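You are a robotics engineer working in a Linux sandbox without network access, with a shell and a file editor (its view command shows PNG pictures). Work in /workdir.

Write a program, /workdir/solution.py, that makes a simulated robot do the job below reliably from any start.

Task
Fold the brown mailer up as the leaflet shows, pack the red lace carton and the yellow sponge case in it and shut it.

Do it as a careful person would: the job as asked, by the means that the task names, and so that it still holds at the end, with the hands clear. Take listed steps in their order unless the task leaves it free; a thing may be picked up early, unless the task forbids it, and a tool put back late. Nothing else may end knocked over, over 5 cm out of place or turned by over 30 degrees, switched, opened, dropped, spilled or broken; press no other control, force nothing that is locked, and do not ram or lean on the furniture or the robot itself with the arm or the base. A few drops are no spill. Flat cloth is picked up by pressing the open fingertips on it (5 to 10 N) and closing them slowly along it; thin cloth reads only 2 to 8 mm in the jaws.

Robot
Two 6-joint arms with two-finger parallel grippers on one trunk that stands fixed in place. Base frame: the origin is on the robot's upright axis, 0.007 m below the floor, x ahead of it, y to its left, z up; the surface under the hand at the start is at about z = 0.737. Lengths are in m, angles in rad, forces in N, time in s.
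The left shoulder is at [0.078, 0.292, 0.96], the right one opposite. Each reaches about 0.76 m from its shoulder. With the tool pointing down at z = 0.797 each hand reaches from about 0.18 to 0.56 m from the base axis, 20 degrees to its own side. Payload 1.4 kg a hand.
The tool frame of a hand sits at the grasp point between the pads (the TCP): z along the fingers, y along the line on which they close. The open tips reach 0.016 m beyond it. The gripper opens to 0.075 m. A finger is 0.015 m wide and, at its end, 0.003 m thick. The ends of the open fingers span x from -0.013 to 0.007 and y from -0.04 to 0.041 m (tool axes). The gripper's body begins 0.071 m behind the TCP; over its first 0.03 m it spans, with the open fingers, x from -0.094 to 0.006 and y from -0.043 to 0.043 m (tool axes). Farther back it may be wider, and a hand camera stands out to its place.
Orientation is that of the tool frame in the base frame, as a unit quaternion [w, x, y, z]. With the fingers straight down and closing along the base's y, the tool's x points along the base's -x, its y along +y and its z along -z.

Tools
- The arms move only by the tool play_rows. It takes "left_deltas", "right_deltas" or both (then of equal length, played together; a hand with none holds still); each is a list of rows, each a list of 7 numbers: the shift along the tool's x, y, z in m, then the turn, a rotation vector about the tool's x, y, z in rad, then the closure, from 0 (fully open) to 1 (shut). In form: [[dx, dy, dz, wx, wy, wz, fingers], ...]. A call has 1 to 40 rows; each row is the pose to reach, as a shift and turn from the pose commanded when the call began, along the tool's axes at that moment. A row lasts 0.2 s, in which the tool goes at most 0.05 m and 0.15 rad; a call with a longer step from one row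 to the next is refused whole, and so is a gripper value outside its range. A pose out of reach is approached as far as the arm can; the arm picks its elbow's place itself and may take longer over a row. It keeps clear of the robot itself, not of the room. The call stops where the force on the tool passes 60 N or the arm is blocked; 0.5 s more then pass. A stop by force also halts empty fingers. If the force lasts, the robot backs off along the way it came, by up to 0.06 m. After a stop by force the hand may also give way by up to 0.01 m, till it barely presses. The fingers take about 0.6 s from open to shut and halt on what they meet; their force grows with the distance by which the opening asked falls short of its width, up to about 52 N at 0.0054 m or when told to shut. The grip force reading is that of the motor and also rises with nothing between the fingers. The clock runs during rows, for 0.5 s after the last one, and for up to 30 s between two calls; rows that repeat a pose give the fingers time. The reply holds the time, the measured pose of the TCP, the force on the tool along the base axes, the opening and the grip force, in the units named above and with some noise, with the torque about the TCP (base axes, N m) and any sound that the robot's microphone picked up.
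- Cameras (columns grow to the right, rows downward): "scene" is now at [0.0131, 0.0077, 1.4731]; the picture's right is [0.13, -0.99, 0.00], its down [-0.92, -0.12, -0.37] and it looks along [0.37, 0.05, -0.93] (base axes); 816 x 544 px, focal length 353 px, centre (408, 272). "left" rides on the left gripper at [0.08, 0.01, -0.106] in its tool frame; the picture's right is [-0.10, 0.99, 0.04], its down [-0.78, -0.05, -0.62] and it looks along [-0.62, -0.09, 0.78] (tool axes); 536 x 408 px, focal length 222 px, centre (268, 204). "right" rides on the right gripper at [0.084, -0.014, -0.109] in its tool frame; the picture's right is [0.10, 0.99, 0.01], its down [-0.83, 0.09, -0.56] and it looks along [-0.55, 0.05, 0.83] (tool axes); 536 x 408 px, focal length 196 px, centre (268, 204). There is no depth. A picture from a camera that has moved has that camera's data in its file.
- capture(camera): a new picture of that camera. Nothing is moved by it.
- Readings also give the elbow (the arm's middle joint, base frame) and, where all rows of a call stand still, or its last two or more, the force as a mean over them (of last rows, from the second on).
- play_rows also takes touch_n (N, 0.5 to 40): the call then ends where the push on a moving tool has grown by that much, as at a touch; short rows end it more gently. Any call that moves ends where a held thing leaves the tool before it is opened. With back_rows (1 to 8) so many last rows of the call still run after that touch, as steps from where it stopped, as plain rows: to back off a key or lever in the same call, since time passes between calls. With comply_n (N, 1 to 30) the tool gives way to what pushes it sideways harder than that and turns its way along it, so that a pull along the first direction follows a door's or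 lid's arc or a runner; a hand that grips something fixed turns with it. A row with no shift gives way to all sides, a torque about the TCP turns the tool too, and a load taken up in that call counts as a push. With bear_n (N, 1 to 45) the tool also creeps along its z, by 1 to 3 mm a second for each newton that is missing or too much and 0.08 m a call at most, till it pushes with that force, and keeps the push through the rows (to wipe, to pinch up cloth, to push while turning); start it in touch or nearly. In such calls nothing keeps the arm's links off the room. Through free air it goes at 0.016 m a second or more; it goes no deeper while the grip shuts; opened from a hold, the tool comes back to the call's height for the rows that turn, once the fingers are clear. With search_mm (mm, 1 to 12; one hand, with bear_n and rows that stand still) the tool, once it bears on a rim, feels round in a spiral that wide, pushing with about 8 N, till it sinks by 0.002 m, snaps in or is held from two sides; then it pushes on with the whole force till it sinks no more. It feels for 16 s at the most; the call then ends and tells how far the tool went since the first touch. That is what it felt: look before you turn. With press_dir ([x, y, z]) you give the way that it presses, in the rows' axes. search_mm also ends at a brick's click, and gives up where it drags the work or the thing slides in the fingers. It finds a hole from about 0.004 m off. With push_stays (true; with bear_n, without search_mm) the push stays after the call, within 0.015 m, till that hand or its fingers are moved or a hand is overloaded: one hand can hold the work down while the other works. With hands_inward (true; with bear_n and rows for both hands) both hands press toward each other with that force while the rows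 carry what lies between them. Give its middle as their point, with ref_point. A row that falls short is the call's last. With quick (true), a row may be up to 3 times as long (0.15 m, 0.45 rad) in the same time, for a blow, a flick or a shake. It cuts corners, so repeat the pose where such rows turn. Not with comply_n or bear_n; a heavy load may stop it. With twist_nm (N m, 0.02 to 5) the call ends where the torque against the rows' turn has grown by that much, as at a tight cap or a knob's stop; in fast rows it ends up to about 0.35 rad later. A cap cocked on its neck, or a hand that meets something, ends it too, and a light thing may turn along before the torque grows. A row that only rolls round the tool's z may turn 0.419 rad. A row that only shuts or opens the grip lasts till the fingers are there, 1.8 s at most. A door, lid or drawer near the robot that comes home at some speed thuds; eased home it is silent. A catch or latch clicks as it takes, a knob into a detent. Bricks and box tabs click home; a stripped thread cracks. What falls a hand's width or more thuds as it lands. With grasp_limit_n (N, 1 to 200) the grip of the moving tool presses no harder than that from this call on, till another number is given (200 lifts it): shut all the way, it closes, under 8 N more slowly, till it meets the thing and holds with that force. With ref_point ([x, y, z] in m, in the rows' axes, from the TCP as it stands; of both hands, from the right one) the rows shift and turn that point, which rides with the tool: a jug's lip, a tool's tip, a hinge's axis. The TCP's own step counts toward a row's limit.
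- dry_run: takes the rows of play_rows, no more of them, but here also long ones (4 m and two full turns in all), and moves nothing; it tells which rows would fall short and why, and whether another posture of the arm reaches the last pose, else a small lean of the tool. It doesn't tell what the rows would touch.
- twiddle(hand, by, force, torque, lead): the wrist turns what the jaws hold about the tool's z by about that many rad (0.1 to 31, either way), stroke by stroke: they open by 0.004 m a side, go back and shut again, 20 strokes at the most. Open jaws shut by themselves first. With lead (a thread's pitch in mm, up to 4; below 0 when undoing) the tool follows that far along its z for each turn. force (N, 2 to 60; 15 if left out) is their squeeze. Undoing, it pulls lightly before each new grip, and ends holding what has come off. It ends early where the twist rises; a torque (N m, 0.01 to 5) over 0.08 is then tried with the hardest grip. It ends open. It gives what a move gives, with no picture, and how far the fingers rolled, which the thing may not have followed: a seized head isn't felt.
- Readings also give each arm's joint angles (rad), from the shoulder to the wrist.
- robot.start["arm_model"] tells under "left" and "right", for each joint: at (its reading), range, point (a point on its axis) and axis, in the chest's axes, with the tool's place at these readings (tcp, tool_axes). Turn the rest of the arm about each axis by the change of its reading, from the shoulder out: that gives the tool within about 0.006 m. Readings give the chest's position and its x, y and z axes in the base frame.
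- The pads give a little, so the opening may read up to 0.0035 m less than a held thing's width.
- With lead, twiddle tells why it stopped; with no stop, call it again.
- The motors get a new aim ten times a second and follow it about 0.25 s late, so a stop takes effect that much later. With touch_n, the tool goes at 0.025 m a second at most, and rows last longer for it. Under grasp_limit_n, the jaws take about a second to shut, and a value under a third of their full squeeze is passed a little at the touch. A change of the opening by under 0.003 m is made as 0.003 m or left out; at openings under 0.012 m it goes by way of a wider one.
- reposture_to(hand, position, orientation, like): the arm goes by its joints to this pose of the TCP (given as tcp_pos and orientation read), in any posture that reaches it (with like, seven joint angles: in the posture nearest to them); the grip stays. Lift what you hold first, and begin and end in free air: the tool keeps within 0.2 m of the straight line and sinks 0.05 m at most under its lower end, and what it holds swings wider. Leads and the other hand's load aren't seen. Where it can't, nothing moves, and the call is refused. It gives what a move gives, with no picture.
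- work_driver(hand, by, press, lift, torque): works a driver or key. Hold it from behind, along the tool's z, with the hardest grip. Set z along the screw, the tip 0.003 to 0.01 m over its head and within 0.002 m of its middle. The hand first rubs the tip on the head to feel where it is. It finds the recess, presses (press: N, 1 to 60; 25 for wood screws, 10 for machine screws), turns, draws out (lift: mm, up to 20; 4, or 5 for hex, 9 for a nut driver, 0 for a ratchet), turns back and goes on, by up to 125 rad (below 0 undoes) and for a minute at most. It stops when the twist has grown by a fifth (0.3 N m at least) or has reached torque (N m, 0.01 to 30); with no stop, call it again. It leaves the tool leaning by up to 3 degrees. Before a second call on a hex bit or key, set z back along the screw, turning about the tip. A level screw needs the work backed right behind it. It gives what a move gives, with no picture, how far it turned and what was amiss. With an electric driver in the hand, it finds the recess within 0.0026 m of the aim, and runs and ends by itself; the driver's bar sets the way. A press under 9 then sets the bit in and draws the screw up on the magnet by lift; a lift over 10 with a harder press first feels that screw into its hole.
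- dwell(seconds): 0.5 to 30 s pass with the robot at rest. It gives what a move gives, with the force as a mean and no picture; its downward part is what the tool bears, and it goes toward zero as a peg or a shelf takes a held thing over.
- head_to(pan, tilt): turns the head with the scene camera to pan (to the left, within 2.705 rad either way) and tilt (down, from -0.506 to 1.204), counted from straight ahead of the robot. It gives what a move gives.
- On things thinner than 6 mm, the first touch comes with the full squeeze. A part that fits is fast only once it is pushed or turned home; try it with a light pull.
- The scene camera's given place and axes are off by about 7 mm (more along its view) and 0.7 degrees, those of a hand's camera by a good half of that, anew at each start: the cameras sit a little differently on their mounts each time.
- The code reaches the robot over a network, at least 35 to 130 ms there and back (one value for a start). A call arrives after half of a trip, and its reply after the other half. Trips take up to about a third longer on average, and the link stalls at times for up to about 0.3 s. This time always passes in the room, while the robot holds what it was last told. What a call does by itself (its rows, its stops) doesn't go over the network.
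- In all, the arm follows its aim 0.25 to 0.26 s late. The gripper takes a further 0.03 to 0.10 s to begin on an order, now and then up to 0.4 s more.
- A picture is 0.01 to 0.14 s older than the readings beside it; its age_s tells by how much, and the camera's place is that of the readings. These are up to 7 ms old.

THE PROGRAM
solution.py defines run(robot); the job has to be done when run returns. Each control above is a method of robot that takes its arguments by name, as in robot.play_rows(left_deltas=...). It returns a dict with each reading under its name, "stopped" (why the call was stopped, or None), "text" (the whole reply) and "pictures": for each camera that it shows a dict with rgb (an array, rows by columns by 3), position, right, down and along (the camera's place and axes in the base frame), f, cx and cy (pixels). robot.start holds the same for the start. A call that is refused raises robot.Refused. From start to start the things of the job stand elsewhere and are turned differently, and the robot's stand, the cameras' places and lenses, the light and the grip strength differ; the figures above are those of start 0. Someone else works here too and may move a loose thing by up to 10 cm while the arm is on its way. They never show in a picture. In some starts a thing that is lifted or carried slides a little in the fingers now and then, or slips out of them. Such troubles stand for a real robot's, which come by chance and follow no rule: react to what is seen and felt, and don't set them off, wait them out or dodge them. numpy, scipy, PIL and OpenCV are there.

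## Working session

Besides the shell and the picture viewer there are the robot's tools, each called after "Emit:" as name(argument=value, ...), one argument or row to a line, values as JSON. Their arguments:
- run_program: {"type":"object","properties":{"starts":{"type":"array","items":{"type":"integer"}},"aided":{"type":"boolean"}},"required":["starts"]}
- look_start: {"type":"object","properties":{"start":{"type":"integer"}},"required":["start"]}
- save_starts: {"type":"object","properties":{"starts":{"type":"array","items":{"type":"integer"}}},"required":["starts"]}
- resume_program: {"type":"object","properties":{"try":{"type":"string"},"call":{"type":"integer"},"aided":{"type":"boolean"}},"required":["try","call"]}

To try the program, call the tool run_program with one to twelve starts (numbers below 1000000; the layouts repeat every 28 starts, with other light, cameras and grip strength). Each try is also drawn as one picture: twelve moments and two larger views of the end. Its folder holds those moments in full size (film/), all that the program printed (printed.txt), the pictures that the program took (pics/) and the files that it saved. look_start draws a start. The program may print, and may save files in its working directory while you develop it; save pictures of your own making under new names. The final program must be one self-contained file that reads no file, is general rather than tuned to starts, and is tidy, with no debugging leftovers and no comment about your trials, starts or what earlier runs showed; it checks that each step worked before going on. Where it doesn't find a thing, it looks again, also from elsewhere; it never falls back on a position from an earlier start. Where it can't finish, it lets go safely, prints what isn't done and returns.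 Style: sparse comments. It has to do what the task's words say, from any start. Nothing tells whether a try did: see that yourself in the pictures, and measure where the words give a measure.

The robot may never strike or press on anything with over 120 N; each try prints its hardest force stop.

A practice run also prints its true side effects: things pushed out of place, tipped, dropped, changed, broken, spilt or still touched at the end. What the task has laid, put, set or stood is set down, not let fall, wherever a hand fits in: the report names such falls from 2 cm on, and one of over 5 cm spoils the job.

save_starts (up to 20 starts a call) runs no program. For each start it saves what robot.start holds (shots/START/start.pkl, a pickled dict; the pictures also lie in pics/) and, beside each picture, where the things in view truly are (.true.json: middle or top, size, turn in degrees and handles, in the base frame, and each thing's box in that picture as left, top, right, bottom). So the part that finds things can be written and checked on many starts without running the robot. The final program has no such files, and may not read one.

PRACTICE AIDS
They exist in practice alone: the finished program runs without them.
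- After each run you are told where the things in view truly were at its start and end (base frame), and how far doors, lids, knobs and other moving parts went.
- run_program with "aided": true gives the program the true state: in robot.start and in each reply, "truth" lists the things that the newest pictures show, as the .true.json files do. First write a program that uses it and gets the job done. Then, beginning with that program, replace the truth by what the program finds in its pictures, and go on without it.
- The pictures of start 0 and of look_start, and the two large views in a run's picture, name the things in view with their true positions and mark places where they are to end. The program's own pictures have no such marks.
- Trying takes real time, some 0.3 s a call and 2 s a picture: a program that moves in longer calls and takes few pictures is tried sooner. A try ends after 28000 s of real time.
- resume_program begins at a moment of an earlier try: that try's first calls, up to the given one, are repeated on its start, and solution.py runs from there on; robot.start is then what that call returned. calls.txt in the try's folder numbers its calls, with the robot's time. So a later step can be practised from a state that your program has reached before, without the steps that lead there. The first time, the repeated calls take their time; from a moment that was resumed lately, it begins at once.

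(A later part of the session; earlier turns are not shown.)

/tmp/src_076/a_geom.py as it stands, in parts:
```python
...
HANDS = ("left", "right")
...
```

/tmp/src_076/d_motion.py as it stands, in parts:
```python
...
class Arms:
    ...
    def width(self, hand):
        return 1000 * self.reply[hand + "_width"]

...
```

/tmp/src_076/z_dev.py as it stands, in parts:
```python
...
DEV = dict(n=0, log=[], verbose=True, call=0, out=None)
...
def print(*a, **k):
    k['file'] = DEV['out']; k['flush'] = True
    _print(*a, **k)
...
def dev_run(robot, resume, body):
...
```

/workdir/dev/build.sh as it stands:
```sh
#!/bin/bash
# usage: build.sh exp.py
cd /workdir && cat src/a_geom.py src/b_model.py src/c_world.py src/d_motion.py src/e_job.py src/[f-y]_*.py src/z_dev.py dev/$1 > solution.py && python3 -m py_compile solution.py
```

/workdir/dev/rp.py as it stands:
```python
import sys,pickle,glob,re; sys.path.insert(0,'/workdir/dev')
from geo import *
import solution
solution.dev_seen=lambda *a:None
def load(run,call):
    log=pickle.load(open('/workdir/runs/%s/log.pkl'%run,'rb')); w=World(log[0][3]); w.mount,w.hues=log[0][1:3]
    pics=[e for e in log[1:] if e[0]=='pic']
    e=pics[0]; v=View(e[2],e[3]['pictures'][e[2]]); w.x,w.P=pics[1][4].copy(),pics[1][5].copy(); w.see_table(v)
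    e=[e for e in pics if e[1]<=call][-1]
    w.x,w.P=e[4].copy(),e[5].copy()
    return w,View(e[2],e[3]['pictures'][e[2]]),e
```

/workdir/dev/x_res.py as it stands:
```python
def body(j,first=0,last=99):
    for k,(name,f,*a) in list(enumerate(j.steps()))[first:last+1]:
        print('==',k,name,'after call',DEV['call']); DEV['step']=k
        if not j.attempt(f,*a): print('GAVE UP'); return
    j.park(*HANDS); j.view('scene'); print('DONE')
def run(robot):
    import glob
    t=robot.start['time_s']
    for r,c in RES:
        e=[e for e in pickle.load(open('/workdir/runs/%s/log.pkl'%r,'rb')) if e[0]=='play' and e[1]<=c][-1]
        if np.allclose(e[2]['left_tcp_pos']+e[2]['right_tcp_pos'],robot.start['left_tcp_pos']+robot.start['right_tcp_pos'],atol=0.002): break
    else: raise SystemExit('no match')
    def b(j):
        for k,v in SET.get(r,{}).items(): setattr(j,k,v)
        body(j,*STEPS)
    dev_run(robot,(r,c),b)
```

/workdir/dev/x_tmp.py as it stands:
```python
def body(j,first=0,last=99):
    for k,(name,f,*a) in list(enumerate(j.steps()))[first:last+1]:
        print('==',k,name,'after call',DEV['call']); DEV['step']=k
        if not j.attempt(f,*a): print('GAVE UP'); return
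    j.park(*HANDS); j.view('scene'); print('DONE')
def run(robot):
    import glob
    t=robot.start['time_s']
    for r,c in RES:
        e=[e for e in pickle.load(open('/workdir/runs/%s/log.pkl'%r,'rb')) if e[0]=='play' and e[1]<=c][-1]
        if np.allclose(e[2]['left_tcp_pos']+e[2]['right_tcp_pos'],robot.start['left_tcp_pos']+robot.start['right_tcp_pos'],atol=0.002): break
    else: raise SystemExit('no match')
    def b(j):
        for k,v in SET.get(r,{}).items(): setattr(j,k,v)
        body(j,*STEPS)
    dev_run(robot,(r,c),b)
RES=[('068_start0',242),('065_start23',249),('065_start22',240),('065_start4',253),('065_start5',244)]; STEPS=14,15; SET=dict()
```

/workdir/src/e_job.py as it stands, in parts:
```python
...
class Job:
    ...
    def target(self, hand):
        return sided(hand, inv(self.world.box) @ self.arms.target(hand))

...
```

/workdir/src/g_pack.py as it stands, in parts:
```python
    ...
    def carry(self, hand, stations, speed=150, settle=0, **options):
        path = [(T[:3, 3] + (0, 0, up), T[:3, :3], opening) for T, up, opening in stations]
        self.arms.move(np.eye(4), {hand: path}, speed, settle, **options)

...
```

Emit:
run_program(
  starts=[9,18,19,20,21,25,26,27],
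  aided=true,
)

```text
start 9: the program ran to its end; ended at 454 s after 205 calls; force stops 3, the hardest at 73 N; side effects: mailer right front ear is still touched; picture: runs/078_start9/film.png
truly, at the start (base frame, m): brown mailer middle [0.374, -0.028, 0.739], turned -86.0 degrees; red lace carton middle [0.346, 0.283, 0.747], turned -129.0 degrees; brown mailer inside top [0.378, -0.028, 0.741], turned -86.0 degrees; yellow sponge case middle [0.363, -0.463, 0.747], turned 161.0 degrees; brown mailer left front ear middle [0.268, 0.1, 0.739], turned to -0.0 degrees (shut 90.0, open 0.0); brown mailer left outer wall middle [0.364, 0.112, 0.739], turned to 0.0 degrees (shut 90.0, open 0.0); brown mailer left wall top middle [0.362, 0.147, 0.739], turned to 0.0 degrees (shut 90.0, open 0.0); brown mailer left inner wall middle [0.359, 0.181, 0.739], turned to 0.0 degrees (shut 90.0, open 0.0); brown mailer front wall middle [0.276, -0.035, 0.739], turned to 0.0 degrees (shut 90.0, open 0.0); brown mailer left back ear middle [0.461, 0.113, 0.739], turned to 0.0 degrees (shut 90.0, open 0.0); brown mailer right front ear middle [0.287, -0.169, 0.739], turned to -0.0 degrees (shut 90.0, open 0.0); brown mailer right wall top middle [0.386, -0.202, 0.739], turned to 0.0 degrees (shut 90.0, open 0.0); brown mailer right inner wall middle [0.389, -0.237, 0.739], turned to 0.0 degrees (shut 90.0, open 0.0); brown mailer right outer wall middle [0.384, -0.168, 0.739], turned to 0.0 degrees (shut 90.0, open 0.0); brown mailer back wall middle [0.472, -0.021, 0.739], turned to -0.0 degrees (shut 90.0, open 0.0); brown mailer right back ear middle [0.48, -0.156, 0.739], turned to 0.0 degrees (shut 90.0, open 0.0)
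truly, at the end (base frame, m): brown mailer middle [0.36, -0.141, 0.789], turned -91.0 degrees; red lace carton middle [0.344, 0.299, 0.747], turned -139.0 degrees; yellow sponge case middle [0.363, -0.463, 0.747], turned 161.0 degrees; brown mailer right front ear middle [0.355, -0.245, 0.841], turned to 90.0 degrees (shut 90.0, open 0.0); brown mailer right outer wall middle [0.357, -0.281, 0.789], turned to 0.9 degrees (shut 90.0, open 0.0); brown mailer right wall top middle [0.357, -0.315, 0.789], turned to 0.2 degrees (shut 90.0, open 0.0); brown mailer front wall middle [0.335, -0.14, 0.861], turned to 83.6 degrees (shut 90.0, open 0.0); brown mailer right back ear middle [0.433, -0.249, 0.769], turned to 85.6 degrees (shut 90.0, open 0.0); brown mailer right inner wall middle [0.357, -0.35, 0.79], turned to 0.2 degrees (shut 90.0, open 0.0); brown mailer left wall top middle [0.367, 0.029, 0.792], turned to 117.0 degrees (shut 90.0, open 0.0); brown mailer back wall middle [0.437, -0.142, 0.74], turned to 47.0 degrees (shut 90.0, open 0.0); brown mailer left outer wall middle [0.363, -0.001, 0.789], turned to 1.3 degrees (shut 90.0, open 0.0); brown mailer left inner wall middle [0.367, -0.004, 0.793], turned to 64.8 degrees (shut 90.0, open 0.0); brown mailer right lid wing middle [0.532, -0.265, 0.74], turned to 1.3 degrees (shut 90.0, open 0.0); brown mailer left front ear middle [0.359, -0.035, 0.841], turned to 87.9 degrees (shut 90.0, open 0.0); brown mailer lid middle [0.533, -0.144, 0.739], turned to 0.2 degrees (shut 90.0, open 0.0)
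truly, parts that move: brown mailer left front ear turns from 90 (shut) to 0 (open) degrees: -0 at the start, -31 to 149.1 on the way, 87.9 at the end; brown mailer left outer wall turns from 90 (shut) to 0 (open) degrees: 0 at the start, -7 to 33.7 on the way, 1.3 at the end; brown mailer left wall top turns from 90 (shut) to 0 (open) degrees: 0 at the start, 0 to 156.8 on the way, 117 at the end; brown mailer left inner wall turns from 90 (shut) to 0 (open) degrees: 0 at the start, 0 to 93.7 on the way, 64.8 at the end; brown mailer front wall turns from 90 (shut) to 0 (open) degrees: 0 at the start, 0 to 147.7 on the way, 83.6 at the end; brown mailer left back ear turns from 90 (shut) to 0 (open) degrees: 0 at the start, 0 to 147.9 on the way, 85.8 at the end; brown mailer right front ear turns from 90 (shut) to 0 (open) degrees: -0 at the start, -31 to 148.6 on the way, 90 at the end; brown mailer right wall top turns from 90 (shut) to 0 (open) degrees: 0 at the start, 0 to 0.2 on the way, 0.2 at the end

start 18: the program ran to its end; ended at 568 s after 281 calls; force stops 0; side effects: none; picture: runs/078_start18/film.png
truly, at the start (base frame, m): brown mailer middle [0.41, -0.029, 0.739], turned -85.0 degrees; red lace carton middle [0.387, 0.351, 0.747], turned -153.0 degrees; brown mailer inside top [0.414, -0.029, 0.741], turned -85.0 degrees; yellow sponge case middle [0.389, -0.376, 0.747], turned 29.0 degrees; brown mailer right front ear middle [0.325, -0.172, 0.739], turned to -0.0 degrees (shut 90.0, open 0.0); brown mailer left front ear middle [0.302, 0.097, 0.739], turned to -0.0 degrees (shut 90.0, open 0.0); brown mailer front wall middle [0.312, -0.037, 0.739], turned to 0.0 degrees (shut 90.0, open 0.0); brown mailer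 right outer wall middle [0.421, -0.169, 0.739], turned to 0.0 degrees (shut 90.0, open 0.0); brown mailer right wall top middle [0.424, -0.204, 0.739], turned to 0.0 degrees (shut 90.0, open 0.0); brown mailer right inner wall middle [0.427, -0.238, 0.739], turned to 0.0 degrees (shut 90.0, open 0.0); brown mailer left outer wall middle [0.398, 0.11, 0.739], turned to 0.0 degrees (shut 90.0, open 0.0); brown mailer left wall top middle [0.395, 0.145, 0.739], turned to 0.0 degrees (shut 90.0, open 0.0); brown mailer left inner wall middle [0.393, 0.179, 0.739], turned to 0.0 degrees (shut 90.0, open 0.0); brown mailer right back ear middle [0.517, -0.156, 0.739], turned to 0.0 degrees (shut 90.0, open 0.0); brown mailer left back ear middle [0.495, 0.113, 0.739], turned to 0.0 degrees (shut 90.0, open 0.0); brown mailer back wall middle [0.508, -0.021, 0.739], turned to -0.0 degrees (shut 90.0, open 0.0)
truly, at the end (base frame, m): brown mailer right wall top middle [0.407, -0.11, 0.802], turned to 90.7 degrees (shut 90.0, open 0.0); brown mailer left wall top middle [0.388, 0.1, 0.802], turned to 90.6 degrees (shut 90.0, open 0.0); brown mailer right outer wall middle [0.407, -0.113, 0.771], turned to 89.6 degrees (shut 90.0, open 0.0); brown mailer left outer wall middle [0.388, 0.103, 0.771], turned to 89.6 degrees (shut 90.0, open 0.0); brown mailer right inner wall middle [0.406, -0.106, 0.771], turned to 88.6 degrees (shut 90.0, open 0.0); brown mailer right lid wing middle [0.405, -0.102, 0.776], turned to 89.1 degrees (shut 90.0, open 0.0); brown mailer left inner wall middle [0.388, 0.096, 0.771], turned to 88.8 degrees (shut 90.0, open 0.0); brown mailer left lid wing middle [0.388, 0.092, 0.776], turned to 89.1 degrees (shut 90.0, open 0.0); lace stud middle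 [0.649, 0.373, 0.754], turned -91.0 degrees; lace stud middle [0.648, 0.331, 0.754], turned -91.0 degrees; lace stud middle [0.651, 0.457, 0.754], turned -91.0 degrees; lace stud middle [0.647, 0.289, 0.754], turned -91.0 degrees; brown mailer front wall middle [0.331, -0.011, 0.77], turned to 89.2 degrees (shut 90.0, open 0.0); brown mailer tuck flap middle [0.334, -0.011, 0.769], turned to 88.7 degrees (shut 90.0, open 0.0); brown mailer lid middle [0.398, -0.005, 0.8], turned to 90.9 degrees (shut 90.0, open 0.0); orange elastic lace middle [0.68, 0.372, 0.754]
truly, parts that move: brown mailer right front ear turns from 90 (shut) to 0 (open) degrees: -0 at the start, -33 to 147.2 on the way, 89.6 at the end; brown mailer left front ear turns from 90 (shut) to 0 (open) degrees: -0 at the start, -33 to 149.3 on the way, 89.6 at the end; brown mailer front wall turns from 90 (shut) to 0 (open) degrees: 0 at the start, 0 to 148.2 on the way, 89.2 at the end; brown mailer right outer wall turns from 90 (shut) to 0 (open) degrees: 0 at the start, 0 to 90.4 on the way, 89.6 at the end; brown mailer right wall top turns from 90 (shut) to 0 (open) degrees: 0 at the start, 0 to 99.2 on the way, 90.7 at the end; brown mailer right inner wall turns from 90 (shut) to 0 (open) degrees: 0 at the start, 0 to 101.4 on the way, 88.6 at the end; brown mailer left outer wall turns from 90 (shut) to 0 (open) degrees: 0 at the start, -0.1 to 90.4 on the way, 89.6 at the end; brown mailer left wall top turns from 90 (shut) to 0 (open) degrees: 0 at the start, 0 to 99 on the way, 90.6 at the end

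start 19: the program ran to its end; ended at 599 s after 287 calls; force stops 0; side effects: none; picture: runs/078_start19/film.png
truly, at the start (base frame, m): brown mailer middle [0.389, 0.043, 0.727], turned -97.0 degrees; red lace carton middle [0.337, 0.441, 0.734], turned -78.0 degrees; brown mailer inside top [0.393, 0.043, 0.728], turned -97.0 degrees; yellow sponge case middle [0.445, -0.331, 0.734], turned -75.0 degrees; brown mailer left front ear middle [0.31, 0.189, 0.727], turned to -0.0 degrees (shut 90.0, open 0.0); brown mailer front wall middle [0.292, 0.056, 0.727], turned to 0.0 degrees (shut 90.0, open 0.0); brown mailer left outer wall middle [0.406, 0.182, 0.727], turned to 0.0 degrees (shut 90.0, open 0.0); brown mailer left wall top middle [0.411, 0.217, 0.727], turned to 0.0 degrees (shut 90.0, open 0.0); brown mailer left inner wall middle [0.415, 0.251, 0.727], turned to 0.0 degrees (shut 90.0, open 0.0); brown mailer left back ear middle [0.502, 0.165, 0.727], turned to 0.0 degrees (shut 90.0, open 0.0); brown mailer right inner wall middle [0.363, -0.164, 0.727], turned to 0.0 degrees (shut 90.0, open 0.0); brown mailer back wall middle [0.486, 0.031, 0.727], turned to -0.0 degrees (shut 90.0, open 0.0); brown mailer right front ear middle [0.276, -0.078, 0.727], turned to -0.0 degrees (shut 90.0, open 0.0); brown mailer right wall top middle [0.367, -0.13, 0.727], turned to 0.0 degrees (shut 90.0, open 0.0); brown mailer right outer wall middle [0.372, -0.095, 0.727], turned to 0.0 degrees (shut 90.0, open 0.0); brown mailer left lid wing middle [0.599, 0.139, 0.727], turned to 0.0 degrees (shut 90.0, open 0.0)
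truly, at the end (base frame, m): brown mailer left wall top middle [0.4, 0.107, 0.79], turned to 91.2 degrees (shut 90.0, open 0.0); brown mailer right wall top middle [0.417, -0.103, 0.791], turned to 80.3 degrees (shut 90.0, open 0.0); brown mailer left outer wall middle [0.4, 0.11, 0.759], turned to 89.6 degrees (shut 90.0, open 0.0); brown mailer left inner wall middle [0.401, 0.103, 0.759], turned to 88.1 degrees (shut 90.0, open 0.0); brown mailer left lid wing middle [0.401, 0.099, 0.764], turned to 89.1 degrees (shut 90.0, open 0.0); brown mailer right outer wall middle [0.418, -0.106, 0.759], turned to 89.6 degrees (shut 90.0, open 0.0); brown mailer right inner wall middle [0.417, -0.099, 0.76], turned to 99.0 degrees (shut 90.0, open 0.0); brown mailer lid middle [0.409, 0.002, 0.788], turned to 90.9 degrees (shut 90.0, open 0.0); lace holder middle [0.681, 0.42, 0.732], turned -84.0 degrees; brown mailer front wall middle [0.342, -0.003, 0.758], turned to 89.2 degrees (shut 90.0, open 0.0); brown mailer tuck flap middle [0.345, -0.003, 0.757], turned to 88.7 degrees (shut 90.0, open 0.0)
truly, parts that move: brown mailer left front ear turns from 90 (shut) to 0 (open) degrees: -0 at the start, -31.5 to 148.2 on the way, 89.6 at the end; brown mailer front wall turns from 90 (shut) to 0 (open) degrees: 0 at the start, 0 to 147.8 on the way, 89.2 at the end; brown mailer left outer wall turns from 90 (shut) to 0 (open) degrees: 0 at the start, -0.1 to 90.5 on the way, 89.6 at the end; brown mailer left wall top turns from 90 (shut) to 0 (open) degrees: 0 at the start, 0 to 99.3 on the way, 91.2 at the end; brown mailer left inner wall turns from 90 (shut) to 0 (open) degrees: 0 at the start, 0 to 110.6 on the way, 88.1 at the end; brown mailer left back ear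 turns from 90 (shut) to 0 (open) degrees: 0 at the start, 0 to 147.8 on the way, 89.6 at the end; brown mailer right inner wall turns from 90 (shut) to 0 (open) degrees: 0 at the start, 0 to 111.1 on the way, 99 at the end; brown mailer back wall turns from 90 (shut) to 0 (open) degrees: -0 at the start, -0.1 to 91.2 on the way, 91.2 at the end

start 20: the program ran to its end; ended at 1184 s after 721 calls; force stops 0; side effects: lace carton broken; picture: runs/078_start20/film.png
truly, at the start (base frame, m): brown mailer middle [0.396, -0.014, 0.724], turned -110.0 degrees; red lace carton middle [0.453, 0.365, 0.731], turned -95.0 degrees; brown mailer inside top [0.399, -0.015, 0.725], turned -110.0 degrees; yellow sponge case middle [0.417, -0.395, 0.731], turned 54.0 degrees; brown mailer right wall top middle [0.336, -0.178, 0.724], turned to 0.0 degrees (shut 90.0, open 0.0); brown mailer right inner wall middle [0.324, -0.21, 0.724], turned to 0.0 degrees (shut 90.0, open 0.0); brown mailer right outer wall middle [0.348, -0.145, 0.724], turned to 0.0 degrees (shut 90.0, open 0.0); brown mailer right back ear middle [0.44, -0.174, 0.724], turned to 0.0 degrees (shut 90.0, open 0.0); brown mailer left front ear middle [0.351, 0.146, 0.724], turned to -0.0 degrees (shut 90.0, open 0.0); brown mailer right front ear middle [0.259, -0.107, 0.724], turned to -0.0 degrees (shut 90.0, open 0.0); brown mailer front wall middle [0.304, 0.02, 0.724], turned to 0.0 degrees (shut 90.0, open 0.0); brown mailer left outer wall middle [0.444, 0.118, 0.724], turned to 0.0 degrees (shut 90.0, open 0.0); brown mailer left wall top middle [0.456, 0.15, 0.724], turned to 0.0 degrees (shut 90.0, open 0.0); brown mailer left inner wall middle [0.468, 0.183, 0.724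], turned to 0.0 degrees (shut 90.0, open 0.0); brown mailer right lid wing middle [0.538, -0.194, 0.724], turned to 0.0 degrees (shut 90.0, open 0.0); brown mailer back wall middle [0.488, -0.048, 0.724], turned to -0.0 degrees (shut 90.0, open 0.0)
truly, at the end (base frame, m): brown mailer middle [0.38, 0.002, 0.724], turned -88.0 degrees; red lace carton middle [0.458, 0.324, 0.731], turned -89.0 degrees; brown mailer inside top [0.384, 0.002, 0.725], turned -88.0 degrees; yellow sponge case middle [0.417, -0.395, 0.731], turned 54.0 degrees; brown mailer left lid wing middle [0.444, 0.126, 0.853], turned to 0.1 degrees (shut 90.0, open 0.0); brown mailer right wall top middle [0.385, -0.103, 0.787], turned to 91.3 degrees (shut 90.0, open 0.0); brown mailer right lid wing middle [0.454, -0.115, 0.853], turned to 0.0 degrees (shut 90.0, open 0.0); brown mailer left wall top middle [0.376, 0.107, 0.787], turned to 91.1 degrees (shut 90.0, open 0.0); brown mailer right outer wall middle [0.385, -0.106, 0.755], turned to 89.6 degrees (shut 90.0, open 0.0); brown mailer left outer wall middle [0.376, 0.111, 0.755], turned to 89.6 degrees (shut 90.0, open 0.0); brown mailer right inner wall middle [0.385, -0.099, 0.755], turned to 88.0 degrees (shut 90.0, open 0.0); brown mailer left inner wall middle [0.376, 0.104, 0.755], turned to 88.2 degrees (shut 90.0, open 0.0); brown mailer left back ear middle [0.413, 0.109, 0.754], turned to 89.6 degrees (shut 90.0, open 0.0); brown mailer lid middle [0.449, 0.005, 0.852], turned to 0.1 degrees (shut 90.0, open 0.0); brown mailer front wall middle [0.313, -0.001, 0.755], turned to 89.0 degrees (shut 90.0, open 0.0); brown mailer back wall middle [0.447, 0.005, 0.755], turned to 89.0 degrees (shut 90.0, open 0.0)
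truly, parts that move: brown mailer right wall top turns from 90 (shut) to 0 (open) degrees: 0 at the start, 0 to 99.1 on the way, 91.3 at the end; brown mailer right inner wall turns from 90 (shut) to 0 (open) degrees: 0 at the start, 0 to 106.5 on the way, 88 at the end; brown mailer right outer wall turns from 90 (shut) to 0 (open) degrees: 0 at the start, -0.4 to 90.4 on the way, 89.6 at the end; brown mailer right back ear turns from 90 (shut) to 0 (open) degrees: 0 at the start, 0 to 147.2 on the way, 89.6 at the end; brown mailer left front ear turns from 90 (shut) to 0 (open) degrees: -0 at the start, -50 to 151.3 on the way, 89.6 at the end; brown mailer right front ear turns from 90 (shut) to 0 (open) degrees: -0 at the start, -50 to 146.3 on the way, 89.6 at the end; brown mailer front wall turns from 90 (shut) to 0 (open) degrees: 0 at the start, 0 to 152.4 on the way, 89 at the end; brown mailer left outer wall turns from 90 (shut) to 0 (open) degrees: 0 at the start, -0.3 to 90.4 on the way, 89.6 at the end

start 21: the program ran to its end; ended at 304 s after 134 calls; force stops 0; side effects: none; picture: runs/078_start21/film.png
truly, at the start (base frame, m): brown mailer middle [0.415, -0.007, 0.727], turned -91.0 degrees; red lace carton middle [0.452, 0.403, 0.734], turned 175.0 degrees; brown mailer inside top [0.419, -0.007, 0.728], turned -91.0 degrees; yellow sponge case middle [0.421, -0.311, 0.734], turned -134.0 degrees; brown mailer left front ear middle [0.321, 0.13, 0.727], turned to -0.0 degrees (shut 90.0, open 0.0); brown mailer right front ear middle [0.316, -0.14, 0.727], turned to -0.0 degrees (shut 90.0, open 0.0); brown mailer right outer wall middle [0.412, -0.147, 0.727], turned to 0.0 degrees (shut 90.0, open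 0.0); brown mailer left outer wall middle [0.418, 0.133, 0.727], turned to 0.0 degrees (shut 90.0, open 0.0); brown mailer front wall middle [0.318, -0.005, 0.727], turned to 0.0 degrees (shut 90.0, open 0.0); brown mailer right wall top middle [0.412, -0.182, 0.727], turned to 0.0 degrees (shut 90.0, open 0.0); brown mailer left wall top middle [0.419, 0.168, 0.727], turned to 0.0 degrees (shut 90.0, open 0.0); brown mailer right inner wall middle [0.411, -0.216, 0.727], turned to 0.0 degrees (shut 90.0, open 0.0); brown mailer left inner wall middle [0.42, 0.202, 0.727], turned to 0.0 degrees (shut 90.0, open 0.0); brown mailer right back ear middle [0.509, -0.144, 0.727], turned to 0.0 degrees (shut 90.0, open 0.0); brown mailer left back ear middle [0.515, 0.125, 0.727], turned to 0.0 degrees (shut 90.0, open 0.0); brown mailer back wall middle [0.513, -0.009, 0.727], turned to -0.0 degrees (shut 90.0, open 0.0)
truly, at the end (base frame, m): brown mailer middle [0.392, -0.055, 0.727], turned -80.0 degrees; red lace carton middle [0.452, 0.403, 0.734], turned 175.0 degrees; brown mailer inside top [0.396, -0.054, 0.728], turned -80.0 degrees; yellow sponge case middle [0.428, -0.337, 0.734], turned -162.0 degrees; brown mailer right front ear middle [0.362, -0.192, 0.758], turned to 31.8 degrees (shut 90.0, open 0.0); brown mailer right outer wall middle [0.415, -0.193, 0.727], turned to 0.2 degrees (shut 90.0, open 0.0); brown mailer right wall top middle [0.421, -0.227, 0.727], turned to -0.1 degrees (shut 90.0, open 0.0); brown mailer right back ear middle [0.485, -0.148, 0.768], turned to 84.2 degrees (shut 90.0, open 0.0); brown mailer right inner wall middle [0.427, -0.261, 0.727], turned to -0.1 degrees (shut 90.0, open 0.0); brown mailer left inner wall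 middle [0.356, 0.151, 0.727], turned to -0.0 degrees (shut 90.0, open 0.0); brown mailer left wall top middle [0.362, 0.118, 0.727], turned to -0.1 degrees (shut 90.0, open 0.0); brown mailer front wall middle [0.325, -0.066, 0.758], turned to 87.6 degrees (shut 90.0, open 0.0); brown mailer left outer wall middle [0.368, 0.083, 0.727], turned to 0.1 degrees (shut 90.0, open 0.0); brown mailer left back ear middle [0.449, 0.065, 0.768], turned to 83.1 degrees (shut 90.0, open 0.0); brown mailer left front ear middle [0.333, 0.052, 0.758], turned to 69.0 degrees (shut 90.0, open 0.0); brown mailer right lid wing middle [0.587, -0.144, 0.794], turned to 0.0 degrees (shut 90.0, open 0.0)
truly, parts that move: brown mailer left front ear turns from 90 (shut) to 0 (open) degrees: -0 at the start, -53.2 to 149.2 on the way, 69 at the end; brown mailer right front ear turns from 90 (shut) to 0 (open) degrees: -0 at the start, -53.2 to 138.8 on the way, 31.8 at the end; brown mailer right outer wall turns from 90 (shut) to 0 (open) degrees: 0 at the start, -0.1 to 5.7 on the way, 0.2 at the end; brown mailer left outer wall turns from 90 (shut) to 0 (open) degrees: 0 at the start, 0 to 0.8 on the way, 0.1 at the end; brown mailer front wall turns from 90 (shut) to 0 (open) degrees: 0 at the start, 0 to 153.3 on the way, 87.6 at the end; brown mailer right wall top turns from 90 (shut) to 0 (open) degrees: 0 at the start, -0.1 to 0 on the way, -0.1 at the end; brown mailer left wall top turns from 90 (shut) to 0 (open) degrees: 0 at the start, -0.1 to 0 on the way, -0.1 at the end; brown mailer right inner wall turns from 90 (shut) to 0 (open) degrees: 0 at the start, -0.1 to 0 on the way, -0.1 at the end

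start 25: the program ran to its end; ended at 724 s after 391 calls; force stops 0; side effects: lace carton broken; picture: runs/078_start25/film.png
truly, at the start (base frame, m): brown mailer middle [0.339, -0.026, 0.727], turned -68.0 degrees; red lace carton middle [0.396, 0.353, 0.735], turned 77.0 degrees; brown mailer inside top [0.342, -0.024, 0.729], turned -68.0 degrees; yellow sponge case middle [0.34, -0.44, 0.735], turned 33.0 degrees; brown mailer left outer wall middle [0.287, 0.104, 0.727], turned to 0.0 degrees (shut 90.0, open 0.0); brown mailer left wall top middle [0.274, 0.137, 0.727], turned to 0.0 degrees (shut 90.0, open 0.0); brown mailer left back ear middle [0.379, 0.135, 0.727], turned to 0.0 degrees (shut 90.0, open 0.0); brown mailer left inner wall middle [0.261, 0.168, 0.727], turned to 0.0 degrees (shut 90.0, open 0.0); brown mailer left front ear middle [0.199, 0.064, 0.727], turned to -0.0 degrees (shut 90.0, open 0.0); brown mailer back wall middle [0.43, 0.01, 0.727], turned to -0.0 degrees (shut 90.0, open 0.0); brown mailer left lid wing middle [0.476, 0.158, 0.727], turned to 0.0 degrees (shut 90.0, open 0.0); brown mailer front wall middle [0.248, -0.062, 0.727], turned to 0.0 degrees (shut 90.0, open 0.0); brown mailer lid middle [0.519, 0.046, 0.727], turned to 0.0 degrees (shut 90.0, open 0.0); brown mailer right outer wall middle [0.39, -0.156, 0.727], turned to 0.0 degrees (shut 90.0, open 0.0); brown mailer right back ear middle [0.478, -0.116, 0.727], turned to 0.0 degrees (shut 90.0, open 0.0); brown mailer tuck flap middle [0.606, 0.08, 0.727], turned to -0.0 degrees (shut 90.0, open 0.0)
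truly, at the end (base frame, m): red lace carton middle [0.423, 0.024, 0.738], turned -5.0 degrees; brown mailer right wall top middle [0.403, -0.122, 0.79], turned to 90.9 degrees (shut 90.0, open 0.0); brown mailer right outer wall middle [0.403, -0.125, 0.759], turned to 89.6 degrees (shut 90.0, open 0.0); brown mailer right inner wall middle [0.403, -0.118, 0.759], turned to 88.4 degrees (shut 90.0, open 0.0); brown mailer right lid wing middle [0.403, -0.114, 0.764], turned to 89.1 degrees (shut 90.0, open 0.0); brown mailer left wall top middle [0.421, 0.088, 0.79], turned to 90.5 degrees (shut 90.0, open 0.0); brown mailer left outer wall middle [0.422, 0.091, 0.759], turned to 89.6 degrees (shut 90.0, open 0.0); brown mailer left inner wall middle [0.421, 0.084, 0.759], turned to 88.9 degrees (shut 90.0, open 0.0); lace stud middle [0.633, 0.379, 0.743], turned -91.0 degrees; lace stud middle [0.634, 0.421, 0.743], turned -91.0 degrees; lace stud middle [0.633, 0.337, 0.743], turned -91.0 degrees; lace stud middle [0.632, 0.295, 0.743], turned -91.0 degrees; lace stud middle [0.632, 0.253, 0.743], turned -91.0 degrees; orange elastic lace middle [0.664, 0.378, 0.743]; orange elastic lace middle [0.665, 0.42, 0.743]; orange elastic lace middle [0.664, 0.336, 0.743]
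truly, parts that move: brown mailer left outer wall turns from 90 (shut) to 0 (open) degrees: 0 at the start, -0.3 to 90.4 on the way, 89.6 at the end; brown mailer left wall top turns from 90 (shut) to 0 (open) degrees: 0 at the start, 0 to 99.1 on the way, 90.5 at the end; brown mailer left back ear turns from 90 (shut) to 0 (open) degrees: 0 at the start, 0 to 149 on the way, 89.6 at the end; brown mailer left inner wall turns from 90 (shut) to 0 (open) degrees: 0 at the start, 0 to 110.9 on the way, 88.9 at the end; brown mailer left front ear turns from 90 (shut) to 0 (open) degrees: -0 at the start, -48.4 to 147.6 on the way, 89.6 at the end; brown mailer back wall turns from 90 (shut) to 0 (open) degrees: -0 at the start, -1.2 to 91.2 on the way, 91.2 at the end; brown mailer left lid wing turns from 90 (shut) to 0 (open) degrees: 0 at the start, 0 to 153 on the way, 89.1 at the end; brown mailer front wall turns from 90 (shut) to 0 (open) degrees: 0 at the start, 0 to 152 on the way, 89.2 at the end

start 26: the program ran to its end; ended at 1117 s after 693 calls; force stops 1, the hardest at 79 N; side effects: lace carton broken; picture: runs/078_start26/film.png
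truly, at the start (base frame, m): brown mailer middle [0.359, -0.021, 0.725], turned -50.0 degrees; red lace carton middle [0.343, 0.351, 0.732], turned -39.0 degrees; brown mailer inside top [0.362, -0.019, 0.726], turned -50.0 degrees; yellow sponge case middle [0.404, -0.387, 0.732], turned -86.0 degrees; brown mailer right front ear middle [0.372, -0.187, 0.725], turned to -0.0 degrees (shut 90.0, open 0.0); brown mailer left back ear middle [0.346, 0.144, 0.725], turned to 0.0 degrees (shut 90.0, open 0.0); brown mailer left lid wing middle [0.431, 0.197, 0.725], turned to 0.0 degrees (shut 90.0, open 0.0); brown mailer right outer wall middle [0.449, -0.128, 0.725], turned to 0.0 degrees (shut 90.0, open 0.0); brown mailer right wall top middle [0.472, -0.155, 0.725], turned to 0.0 degrees (shut 90.0, open 0.0); brown mailer right inner wall middle [0.494, -0.181, 0.725], turned to 0.0 degrees (shut 90.0, open 0.0); brown mailer back wall middle [0.434, 0.042, 0.725], turned to -0.0 degrees (shut 90.0, open 0.0); brown mailer left outer wall middle [0.268, 0.086, 0.725], turned to 0.0 degrees (shut 90.0, open 0.0); brown mailer left wall top middle [0.246, 0.112, 0.725], turned to 0.0 degrees (shut 90.0, open 0.0); brown mailer lid middle [0.507, 0.104, 0.725], turned to 0.0 degrees (shut 90.0, open 0.0); brown mailer left inner wall middle [0.224, 0.139, 0.725], turned to 0.0 degrees (shut 90.0, open 0.0); brown mailer front wall middle [0.284, -0.084, 0.725], turned to 0.0 degrees (shut 90.0, open 0.0)
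truly, at the end (base frame, m): brown mailer middle [0.389, -0.012, 0.725], turned -88.0 degrees; red lace carton middle [0.349, 0.187, 0.732], turned -16.0 degrees; brown mailer inside top [0.393, -0.012, 0.726], turned -88.0 degrees; yellow sponge case middle [0.404, -0.387, 0.732], turned -86.0 degrees; brown mailer left lid wing middle [0.454, 0.11, 0.855], turned to 0.1 degrees (shut 90.0, open 0.0); brown mailer right wall top middle [0.392, -0.117, 0.788], turned to 89.5 degrees (shut 90.0, open 0.0); brown mailer left wall top middle [0.386, 0.093, 0.788], turned to 90.7 degrees (shut 90.0, open 0.0); brown mailer right lid wing middle [0.461, -0.131, 0.855], turned to 0.5 degrees (shut 90.0, open 0.0); brown mailer left outer wall middle [0.386, 0.096, 0.757], turned to 89.6 degrees (shut 90.0, open 0.0); brown mailer right outer wall middle [0.393, -0.121, 0.757], turned to 89.6 degrees (shut 90.0, open 0.0); brown mailer left inner wall middle [0.386, 0.089, 0.757], turned to 88.6 degrees (shut 90.0, open 0.0); brown mailer right inner wall middle [0.392, -0.114, 0.757], turned to 89.8 degrees (shut 90.0, open 0.0); brown mailer left back ear middle [0.423, 0.094, 0.756], turned to 89.6 degrees (shut 90.0, open 0.0); brown mailer lid middle [0.457, -0.01, 0.853], turned to -0.4 degrees (shut 90.0, open 0.0); brown mailer front wall middle [0.322, -0.014, 0.756], turned to 89.4 degrees (shut 90.0, open 0.0); brown mailer back wall middle [0.456, -0.01, 0.757], turned to 89.4 degrees (shut 90.0, open 0.0)
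truly, parts that move: brown mailer right front ear turns from 90 (shut) to 0 (open) degrees: -0 at the start, -53.7 to 148.5 on the way, 89.6 at the end; brown mailer left back ear turns from 90 (shut) to 0 (open) degrees: 0 at the start, 0 to 150.9 on the way, 89.6 at the end; brown mailer left lid wing turns from 90 (shut) to 0 (open) degrees: 0 at the start, 0 to 0.2 on the way, 0.1 at the end; brown mailer right outer wall turns from 90 (shut) to 0 (open) degrees: 0 at the start, -0.1 to 90.4 on the way, 89.6 at the end; brown mailer right wall top turns from 90 (shut) to 0 (open) degrees: 0 at the start, 0 to 98.3 on the way, 89.5 at the end; brown mailer right inner wall turns from 90 (shut) to 0 (open) degrees: 0 at the start, 0 to 104.1 on the way, 89.8 at the end; brown mailer back wall turns from 90 (shut) to 0 (open) degrees: -0 at the start, -0.5 to 89.4 on the way, 89.4 at the end; brown mailer left outer wall turns from 90 (shut) to 0 (open) degrees: 0 at the start, -0.2 to 90.4 on the way, 89.6 at the end

start 27: the program ran to its end; ended at 600 s after 302 calls; force stops 0; side effects: none; picture: runs/078_start27/film.png
truly, at the start (base frame, m): brown mailer middle [0.358, -0.015, 0.741], turned -80.0 degrees; red lace carton middle [0.299, 0.344, 0.748], turned -145.0 degrees; brown mailer inside top [0.362, -0.014, 0.742], turned -80.0 degrees; yellow sponge case middle [0.403, -0.311, 0.748], turned -123.0 degrees; brown mailer right outer wall middle [0.383, -0.152, 0.741], turned to 0.0 degrees (shut 90.0, open 0.0); brown mailer right wall top middle [0.389, -0.187, 0.741], turned to 0.0 degrees (shut 90.0, open 0.0); brown mailer right inner wall middle [0.395, -0.22, 0.741], turned to 0.0 degrees (shut 90.0, open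 0.0); brown mailer right front ear middle [0.287, -0.164, 0.741], turned to -0.0 degrees (shut 90.0, open 0.0); brown mailer right back ear middle [0.477, -0.13, 0.741], turned to 0.0 degrees (shut 90.0, open 0.0); brown mailer left outer wall middle [0.333, 0.123, 0.741], turned to 0.0 degrees (shut 90.0, open 0.0); brown mailer left wall top middle [0.327, 0.157, 0.741], turned to 0.0 degrees (shut 90.0, open 0.0); brown mailer left inner wall middle [0.321, 0.191, 0.741], turned to 0.0 degrees (shut 90.0, open 0.0); brown mailer left front ear middle [0.239, 0.101, 0.741], turned to -0.0 degrees (shut 90.0, open 0.0); brown mailer front wall middle [0.262, -0.032, 0.741], turned to 0.0 degrees (shut 90.0, open 0.0); brown mailer left back ear middle [0.43, 0.135, 0.741], turned to 0.0 degrees (shut 90.0, open 0.0); brown mailer back wall middle [0.455, 0.003, 0.741], turned to -0.0 degrees (shut 90.0, open 0.0)
truly, at the end (base frame, m): brown mailer left wall top middle [0.405, 0.117, 0.804], turned to 91.0 degrees (shut 90.0, open 0.0); brown mailer left outer wall middle [0.405, 0.12, 0.772], turned to 89.6 degrees (shut 90.0, open 0.0); lace stud middle [0.59, 0.443, 0.756], turned -83.0 degrees; brown mailer right wall top middle [0.423, -0.093, 0.804], turned to 91.0 degrees (shut 90.0, open 0.0); brown mailer left inner wall middle [0.406, 0.113, 0.773], turned to 88.3 degrees (shut 90.0, open 0.0); brown mailer left lid wing middle [0.406, 0.109, 0.778], turned to 89.1 degrees (shut 90.0, open 0.0); brown mailer right outer wall middle [0.423, -0.096, 0.772], turned to 89.6 degrees (shut 90.0, open 0.0); brown mailer right inner wall middle [0.423, -0.089, 0.773], turned to 88.3 degrees (shut 90.0, open 0.0); brown mailer right lid wing middle [0.422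, -0.085, 0.778], turned to 89.1 degrees (shut 90.0, open 0.0); lace stud middle [0.605, 0.318, 0.756], turned -83.0 degrees; orange elastic lace middle [0.63, 0.363, 0.756]; lace stud middle [0.61, 0.276, 0.756], turned -83.0 degrees; lace holder middle [0.63, 0.363, 0.746], turned -83.0 degrees; orange elastic lace middle [0.635, 0.322, 0.756]; lace stud middle [0.656, 0.409, 0.756], turned 97.0 degrees; orange elastic lace middle [0.64, 0.28, 0.756]
truly, parts that move: brown mailer right outer wall turns from 90 (shut) to 0 (open) degrees: 0 at the start, -0.2 to 90.4 on the way, 89.6 at the end; brown mailer right wall top turns from 90 (shut) to 0 (open) degrees: 0 at the start, 0 to 98.7 on the way, 91 at the end; brown mailer right inner wall turns from 90 (shut) to 0 (open) degrees: 0 at the start, 0 to 110.8 on the way, 88.3 at the end; brown mailer right front ear turns from 90 (shut) to 0 (open) degrees: -0 at the start, -38.7 to 148.1 on the way, 89.6 at the end; brown mailer right back ear turns from 90 (shut) to 0 (open) degrees: 0 at the start, 0 to 147.6 on the way, 89.6 at the end; brown mailer left outer wall turns from 90 (shut) to 0 (open) degrees: 0 at the start, 0 to 90.4 on the way, 89.6 at the end; brown mailer left wall top turns from 90 (shut) to 0 (open) degrees: 0 at the start, -0.1 to 99.2 on the way, 91 at the end; brown mailer left inner wall turns from 90 (shut) to 0 (open) degrees: 0 at the start, 0 to 110.9 on the way, 88.3 at the end
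```

```bash
cd /workdir/dev; ./sum - 0 | cut -c1-130 | uniq -c; cat > picks.py <<'E'
from rp import *
for d in sorted(glob.glob('/workdir/runs/0*')):
    if d.split('/')[-1]<sys.argv[1]: continue
    try: L=open(d+'/log.txt').read()
    except OSError: continue
    c={int(k):int(v) for k,v in re.findall(r'== (\d+) .*call (\d+)',L)}
    k=int(sys.argv[3]) if len(sys.argv)>3 else 10
    if k not in c: continue
    log=pickle.load(open(d+'/log.pkl','rb')); s=d.split('/')[-1][:3]+'_'+d.split('start')[-1]; was={h:0 for h in HANDS}; n=0; left=0
    for e in log[1:]:
        if e[0]!='play' or not c[k]<e[1]<=c.get(k+1,9999): continue
        r=e[2]; t=[t for t in r.get('truth',[]) if ('carton' if k==10 else 'sponge') in t['name']]
        for h in HANDS:
            if was[h]>70 and 10<e[4][h]<50: n+=1; left=3; hand=h; s+=' | %s op%.1f'%(h[0],e[4][h])
        if n>int(sys.argv[2]): break
        if left: left-=1; s+=' w%.1f/g%.0f/z%s%s'%(1000*r[hand+'_width'],r[hand+'_gripper_force'],int(1000*t[0]['centre'][2])-700 if t else '?',' '.join(re.findall(r'heard: (.*)',r['text']))[:20])
        was=e[4]
    print(s)
E
python3 picks.py 076 3
```

```text
      1 ##### 078_start9 ['== 8 lock one side wall after call 116'] 
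      1 RETRY a move fell short: stopped in row 15 (left hand): the force on the tool passed its limit at 65 N (the readings are from afte
      1 RETRY the left side's tabs did not click
      1 RETRY a move fell short: stopped in row 8 (left hand): the force on the tool passed its limit at 71 N (the readings are from after
      1 RETRY a move fell short: stopped in row 8 (left hand): the force on the tool passed its limit at 73 N (the readings are from after
      1 ##### 078_start18 DONE 
      1 RETRY the tuck is not inside the front wall
      1 ##### 078_start19 DONE 
      1 ##### 078_start20 ['== 10 pack the carton after call 172'] 
      4 RETRY the carton could not be put in
      1 ##### 078_start21 ['== 7 turn the front ears in after call 107'] 
      1 RETRY a move fell short: out of reach
      3 RETRY the left hand does not hold the front ear
      1 ##### 078_start25 DONE 
      1 ##### 078_start26 ['== 10 pack the carton after call 175'] 
      1 RETRY the carton could not be put in
      1 RETRY a move fell short: stopped in row 4 (left hand): the force on the tool passed its limit at 79 N (the readings are from after
      2 RETRY the carton could not be put in
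      1 ##### 078_start27 DONE 
076_1 | l op44.3 w45.1/g7/z41 w45.1/g6/z54 w45.1/g6/z58
076_10 | l op44.3 w45.0/g6/z29 w45.0/g6/z43 w45.0/g6/z46
076_2 | l op44.3 w45.3/g6/z40 w45.3/g6/z54 w45.3/g6/z57
076_3 | l op44.3 w45.1/g8/z39 w45.1/g8/z53 w45.1/g8/z56
077_12 | l op44.3 w45.5/g7/z40 w45.1/g7/z54 w45.1/g7/z57
077_14 | l op44.3 w44.9/g5/z41 w44.9/g5/z54 w44.9/g4/z56
077_15 | l op44.3 w45.4/g7/z48 w45.4/g7/z62 w45.4/g7/z65
077_16 | r op44.0 w43.7/g0/z36 w43.7/g0/z36 w43.7/g0/z36 | r op43.7 w44.0/g0/z36 w44.0/g0/z36 w44.0/g0/z36 | r op43.4 w42.9/g0/z36 w42.9/g0/z36 w42.9/g0/z36 | r op43.4
077_17 | l op44.3 w45.2/g6/z43 w45.2/g6/z55 w45.2/g6/z59
077_7 | l op44.3 w45.2/g7/z45 w45.2/g7/z58 w45.2/g8/z62
078_18 | l op44.3 w45.3/g8/z47 w45.3/g7/z61 w45.3/g7/z66
078_19 | l op44.3 w45.0/g6/z35 w45.0/g6/z48 w44.9/g5/z49
078_20 | l op44.3 w44.3/g0/z31crack w44.3/g0/z31 w44.3/g0/z31 | l op44.0 w44.6/g1/z31 w44.5/g0/z31 w44.5/g0/z31 | l op44.3 w43.9/g0/z31 w43.9/g0/z31 w43.9/g0/z31 | l op44.0
078_25 | l op44.3 w44.4/g0/z35crack w44.4/g0/z35 w44.4/g0/z35 | l op44.0 w44.0/g0/z35 w44.0/g0/z35 w44.0/g0/z35 | l op43.7 w44.0/g0/z35 w44.0/g0/z35 w44.0/g0/z35 | l op43.4
078_26 | l op44.3 w44.7/g0/z32crack w44.7/g0/z32 w44.7/g0/z32 | l op44.0 w43.9/g0/z32 w43.9/g0/z32 w43.9/g0/z32 | l op43.7 w43.7/g0/z32 w43.7/g0/z32 w43.7/g0/z32 | l op43.4
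078_27 | l op44.3 w45.2/g7/z48 w45.2/g8/z62 w45.2/g7/z65 | l op44.3 w45.4/g8/z48 w45.4/g8/z62 w45.4/g8/z66
```

```bash
cd /workdir/dev; cat res.sh; for s in 20 25 26; do grep -B2 -m1 crack ../runs/078_start$s/log.txt | grep '^#' | cut -c1-140; done; cat > x_g.py <<'E'
def body(j):
    h='left'; T=j.arms.target(h)
    def cl(o,n=2,**k):
        j.carry(h,[(T,0,o)],settle=n,**k); r=j.arms.reply
        return 'op%.1f w%.1f g%.1f %s'%(o,j.arms.width(h),r[h+'_gripper_force'],'CRACK'*('crack' in r['text']))
    DEV['verbose']=False
    cl(56)
    for o in (45.8,45.4,45.0,44.6,44.3,44.0,43.7,43.4,43.0,42.5):
        print('>',cl(o+3.5),'|',cl(o))
def run(robot): dev_run(robot, ('078_start20',int(open('/workdir/dev/call').read())), body)
E
grep -B1 -m1 crack ../runs/078_start20/log.txt | head -1 | sed 's/#\([0-9]*\).*/\1/' > call; cat call; ./build.sh x_g.py
```

```text
#!/bin/bash
# res.sh "[(run,call),..]" "first,last" ["{run:{attr:val}}"]
cd /workdir; (cat dev/x_res.py; echo "RES=$1; STEPS=$2; SET=${3:-dict()}") > dev/x_tmp.py; dev/build.sh x_tmp.py
#179 t394 | L [-365,87,8] e[-1,0,0] F[0,-5,3] w75 
#180 t396 | L [-365,87,8] e[-2,0,0] F[-1,-1,0] w44  heard: crack stopped in row 5 (left hand): the held thing left the tool; the commanded p
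#172 t376 | L [-369,-24,7] e[1,-1,-1] F[1,0,2] w75 
#173 t378 | L [-370,-23,8] e[0,0,0] F[0,-2,1] w44  heard: crack stopped in row 5 (left hand): the held thing left the tool; the commanded po
#182 t410 | L [-359,-45,8] e[0,0,0] F[0,0,3] w75 
#183 t412 | L [-358,-45,8] e[1,0,0] F[0,1,-1] w45  heard: crack stopped in row 5 (left hand): the held thing left the tool; the commanded po
179
```

Emit:
resume_program(
  try="078_start20",
  call=179,
)

```text
start 20: the program ran to its end; ended at 422 s after 23 calls; force stops 0; side effects: lace carton broken; picture: runs/079_start20/film.png
truly, at the start (base frame, m): brown mailer middle [0.396, -0.014, 0.724], turned -110.0 degrees; red lace carton middle [0.453, 0.365, 0.731], turned -95.0 degrees; brown mailer inside top [0.399, -0.015, 0.725], turned -110.0 degrees; yellow sponge case middle [0.417, -0.395, 0.731], turned 54.0 degrees; brown mailer right wall top middle [0.336, -0.178, 0.724], turned to 0.0 degrees (shut 90.0, open 0.0); brown mailer right inner wall middle [0.324, -0.21, 0.724], turned to 0.0 degrees (shut 90.0, open 0.0); brown mailer right outer wall middle [0.348, -0.145, 0.724], turned to 0.0 degrees (shut 90.0, open 0.0); brown mailer right back ear middle [0.44, -0.174, 0.724], turned to 0.0 degrees (shut 90.0, open 0.0); brown mailer left front ear middle [0.351, 0.146, 0.724], turned to -0.0 degrees (shut 90.0, open 0.0); brown mailer right front ear middle [0.259, -0.107, 0.724], turned to -0.0 degrees (shut 90.0, open 0.0); brown mailer front wall middle [0.304, 0.02, 0.724], turned to 0.0 degrees (shut 90.0, open 0.0); brown mailer left outer wall middle [0.444, 0.118, 0.724], turned to 0.0 degrees (shut 90.0, open 0.0); brown mailer left wall top middle [0.456, 0.15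, 0.724], turned to 0.0 degrees (shut 90.0, open 0.0); brown mailer left inner wall middle [0.468, 0.183, 0.724], turned to 0.0 degrees (shut 90.0, open 0.0); brown mailer right lid wing middle [0.538, -0.194, 0.724], turned to 0.0 degrees (shut 90.0, open 0.0); brown mailer back wall middle [0.488, -0.048, 0.724], turned to -0.0 degrees (shut 90.0, open 0.0)
truly, at the end (base frame, m): brown mailer middle [0.38, 0.002, 0.724], turned -88.0 degrees; red lace carton middle [0.453, 0.365, 0.731], turned -95.0 degrees; brown mailer inside top [0.384, 0.002, 0.725], turned -88.0 degrees; yellow sponge case middle [0.417, -0.395, 0.731], turned 54.0 degrees; brown mailer left back ear middle [0.413, 0.109, 0.754], turned to 89.6 degrees (shut 90.0, open 0.0); brown mailer left lid wing middle [0.444, 0.126, 0.853], turned to 0.1 degrees (shut 90.0, open 0.0); brown mailer left outer wall middle [0.376, 0.111, 0.755], turned to 89.6 degrees (shut 90.0, open 0.0); brown mailer left wall top middle [0.376, 0.107, 0.787], turned to 91.1 degrees (shut 90.0, open 0.0); brown mailer left inner wall middle [0.376, 0.104, 0.755], turned to 88.2 degrees (shut 90.0, open 0.0); brown mailer left front ear middle [0.339, 0.106, 0.754], turned to 89.6 degrees (shut 90.0, open 0.0); lace holder middle [0.778, 0.301, 0.729], turned -96.0 degrees; brown mailer right wall top middle [0.385, -0.103, 0.787], turned to 91.3 degrees (shut 90.0, open 0.0); brown mailer right front ear middle [0.348, -0.104, 0.754], turned to 89.6 degrees (shut 90.0, open 0.0); brown mailer right lid wing middle [0.454, -0.115, 0.853], turned to 0.0 degrees (shut 90.0, open 0.0); brown mailer back wall middle [0.447, 0.005, 0.755], turned to 89.0 degrees (shut 90.0, open 0.0); brown mailer right outer wall middle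 [0.385, -0.106, 0.755], turned to 89.6 degrees (shut 90.0, open 0.0)
truly, parts that move: brown mailer right wall top turns from 90 (shut) to 0 (open) degrees: 0 at the start, 0 to 99.1 on the way, 91.3 at the end; brown mailer right inner wall turns from 90 (shut) to 0 (open) degrees: 0 at the start, 0 to 106.5 on the way, 88 at the end; brown mailer right outer wall turns from 90 (shut) to 0 (open) degrees: 0 at the start, -0.4 to 90.4 on the way, 89.6 at the end; brown mailer right back ear turns from 90 (shut) to 0 (open) degrees: 0 at the start, 0 to 147.2 on the way, 89.6 at the end; brown mailer left front ear turns from 90 (shut) to 0 (open) degrees: -0 at the start, -50 to 151.3 on the way, 89.6 at the end; brown mailer right front ear turns from 90 (shut) to 0 (open) degrees: -0 at the start, -50 to 146.3 on the way, 89.6 at the end; brown mailer front wall turns from 90 (shut) to 0 (open) degrees: 0 at the start, 0 to 152.4 on the way, 88.1 at the end; brown mailer left outer wall turns from 90 (shut) to 0 (open) degrees: 0 at the start, -0.3 to 90.4 on the way, 89.6 at the end
```

```bash
cd /workdir; grep '^>' runs/079_start20/log.txt; cat runs/079_start20/printed.txt | tail -3 | cut -c1-400; grep -o '"name": "red lace carton"[^}]*' shots/*/pics/*scene.true.json | grep -o '"size": [^]]*' | sort | uniq -c; python3 - <<'E'
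import json,glob,collections
c=collections.Counter()
for f in glob.glob('/workdir/shots/*/pics/*scene*.true.json'):
    d=json.load(open(f)); d=d if isinstance(d,list) else d.get('things',d)
    for t in d:
        if 'carton' in t['name'] or 'sponge' in t['name']: c[t['name'],tuple(t['size'])]+=1
print(c)
E
```

```text
> op49.3 w49.0 g0.1  | op45.8 w46.1 g0.3 
> op48.9 w49.0 g0.0  | op45.4 w45.5 g2.4 
> op48.5 w48.4 g0.0  | op45.0 w44.6 g10.4 
> op48.1 w47.5 g0.0  | op44.6 w44.5 g11.6 
> op47.8 w47.3 g0.2  | op44.3 w44.3 g0.1 
> op47.5 w47.3 g0.1  | op44.0 w44.3 g0.0 
> op47.2 w47.3 g0.0  | op43.7 w43.4 g0.0 
> op46.9 w47.3 g0.0  | op43.4 w43.4 g0.1 
> op46.5 w46.3 g0.1  | op43.0 w43.4 g0.1 
> op46.0 w46.3 g0.1  | op42.5 w42.3 g0.0 
     48 "size": [0.11, 0.046, 0.018
Counter({('red lace carton', (0.11, 0.046, 0.018)): 48, ('yellow sponge case', (0.096, 0.048, 0.018)): 48})
```

```bash
cd /workdir/dev; cat > x_g.py <<'E'
def body(j):
    h='left'; T=j.arms.target(h); up=[40]
    def cl(o,n=2,**k):
        j.carry(h,[(T,up[0],o)],settle=n,**k); r=j.arms.reply
        return '%.1f:%.1f/g%.0f%s'%(o,j.arms.width(h),r[h+'_gripper_force'],'CRACK'*('crack' in r['text']))
    DEV['verbose']=False
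    cl(75)
    for a in (49,52,60):
        print('> air',a,*[(cl(a),cl(o))[1] for o in (45.8,45.6,45.4,45.2,45.0,44.8,44.6)])
    cl(75); up[0]=0; cl(75)
    for a in (52,60):
        print('> on',a,*[(cl(a),cl(o))[1] for o in (45.8,45.6,45.6,45.4,45.4,45.2,45.2)])
    for n in (1,2,3,4):
        print('> lim',n,*[(cl(52),cl(o,6,grasp_limit_n=n))[1] for o in (44.3,43,0)])
def run(robot): dev_run(robot, ('078_start20',179), body)
E
./build.sh x_g.py
```

```text
(no output)
```

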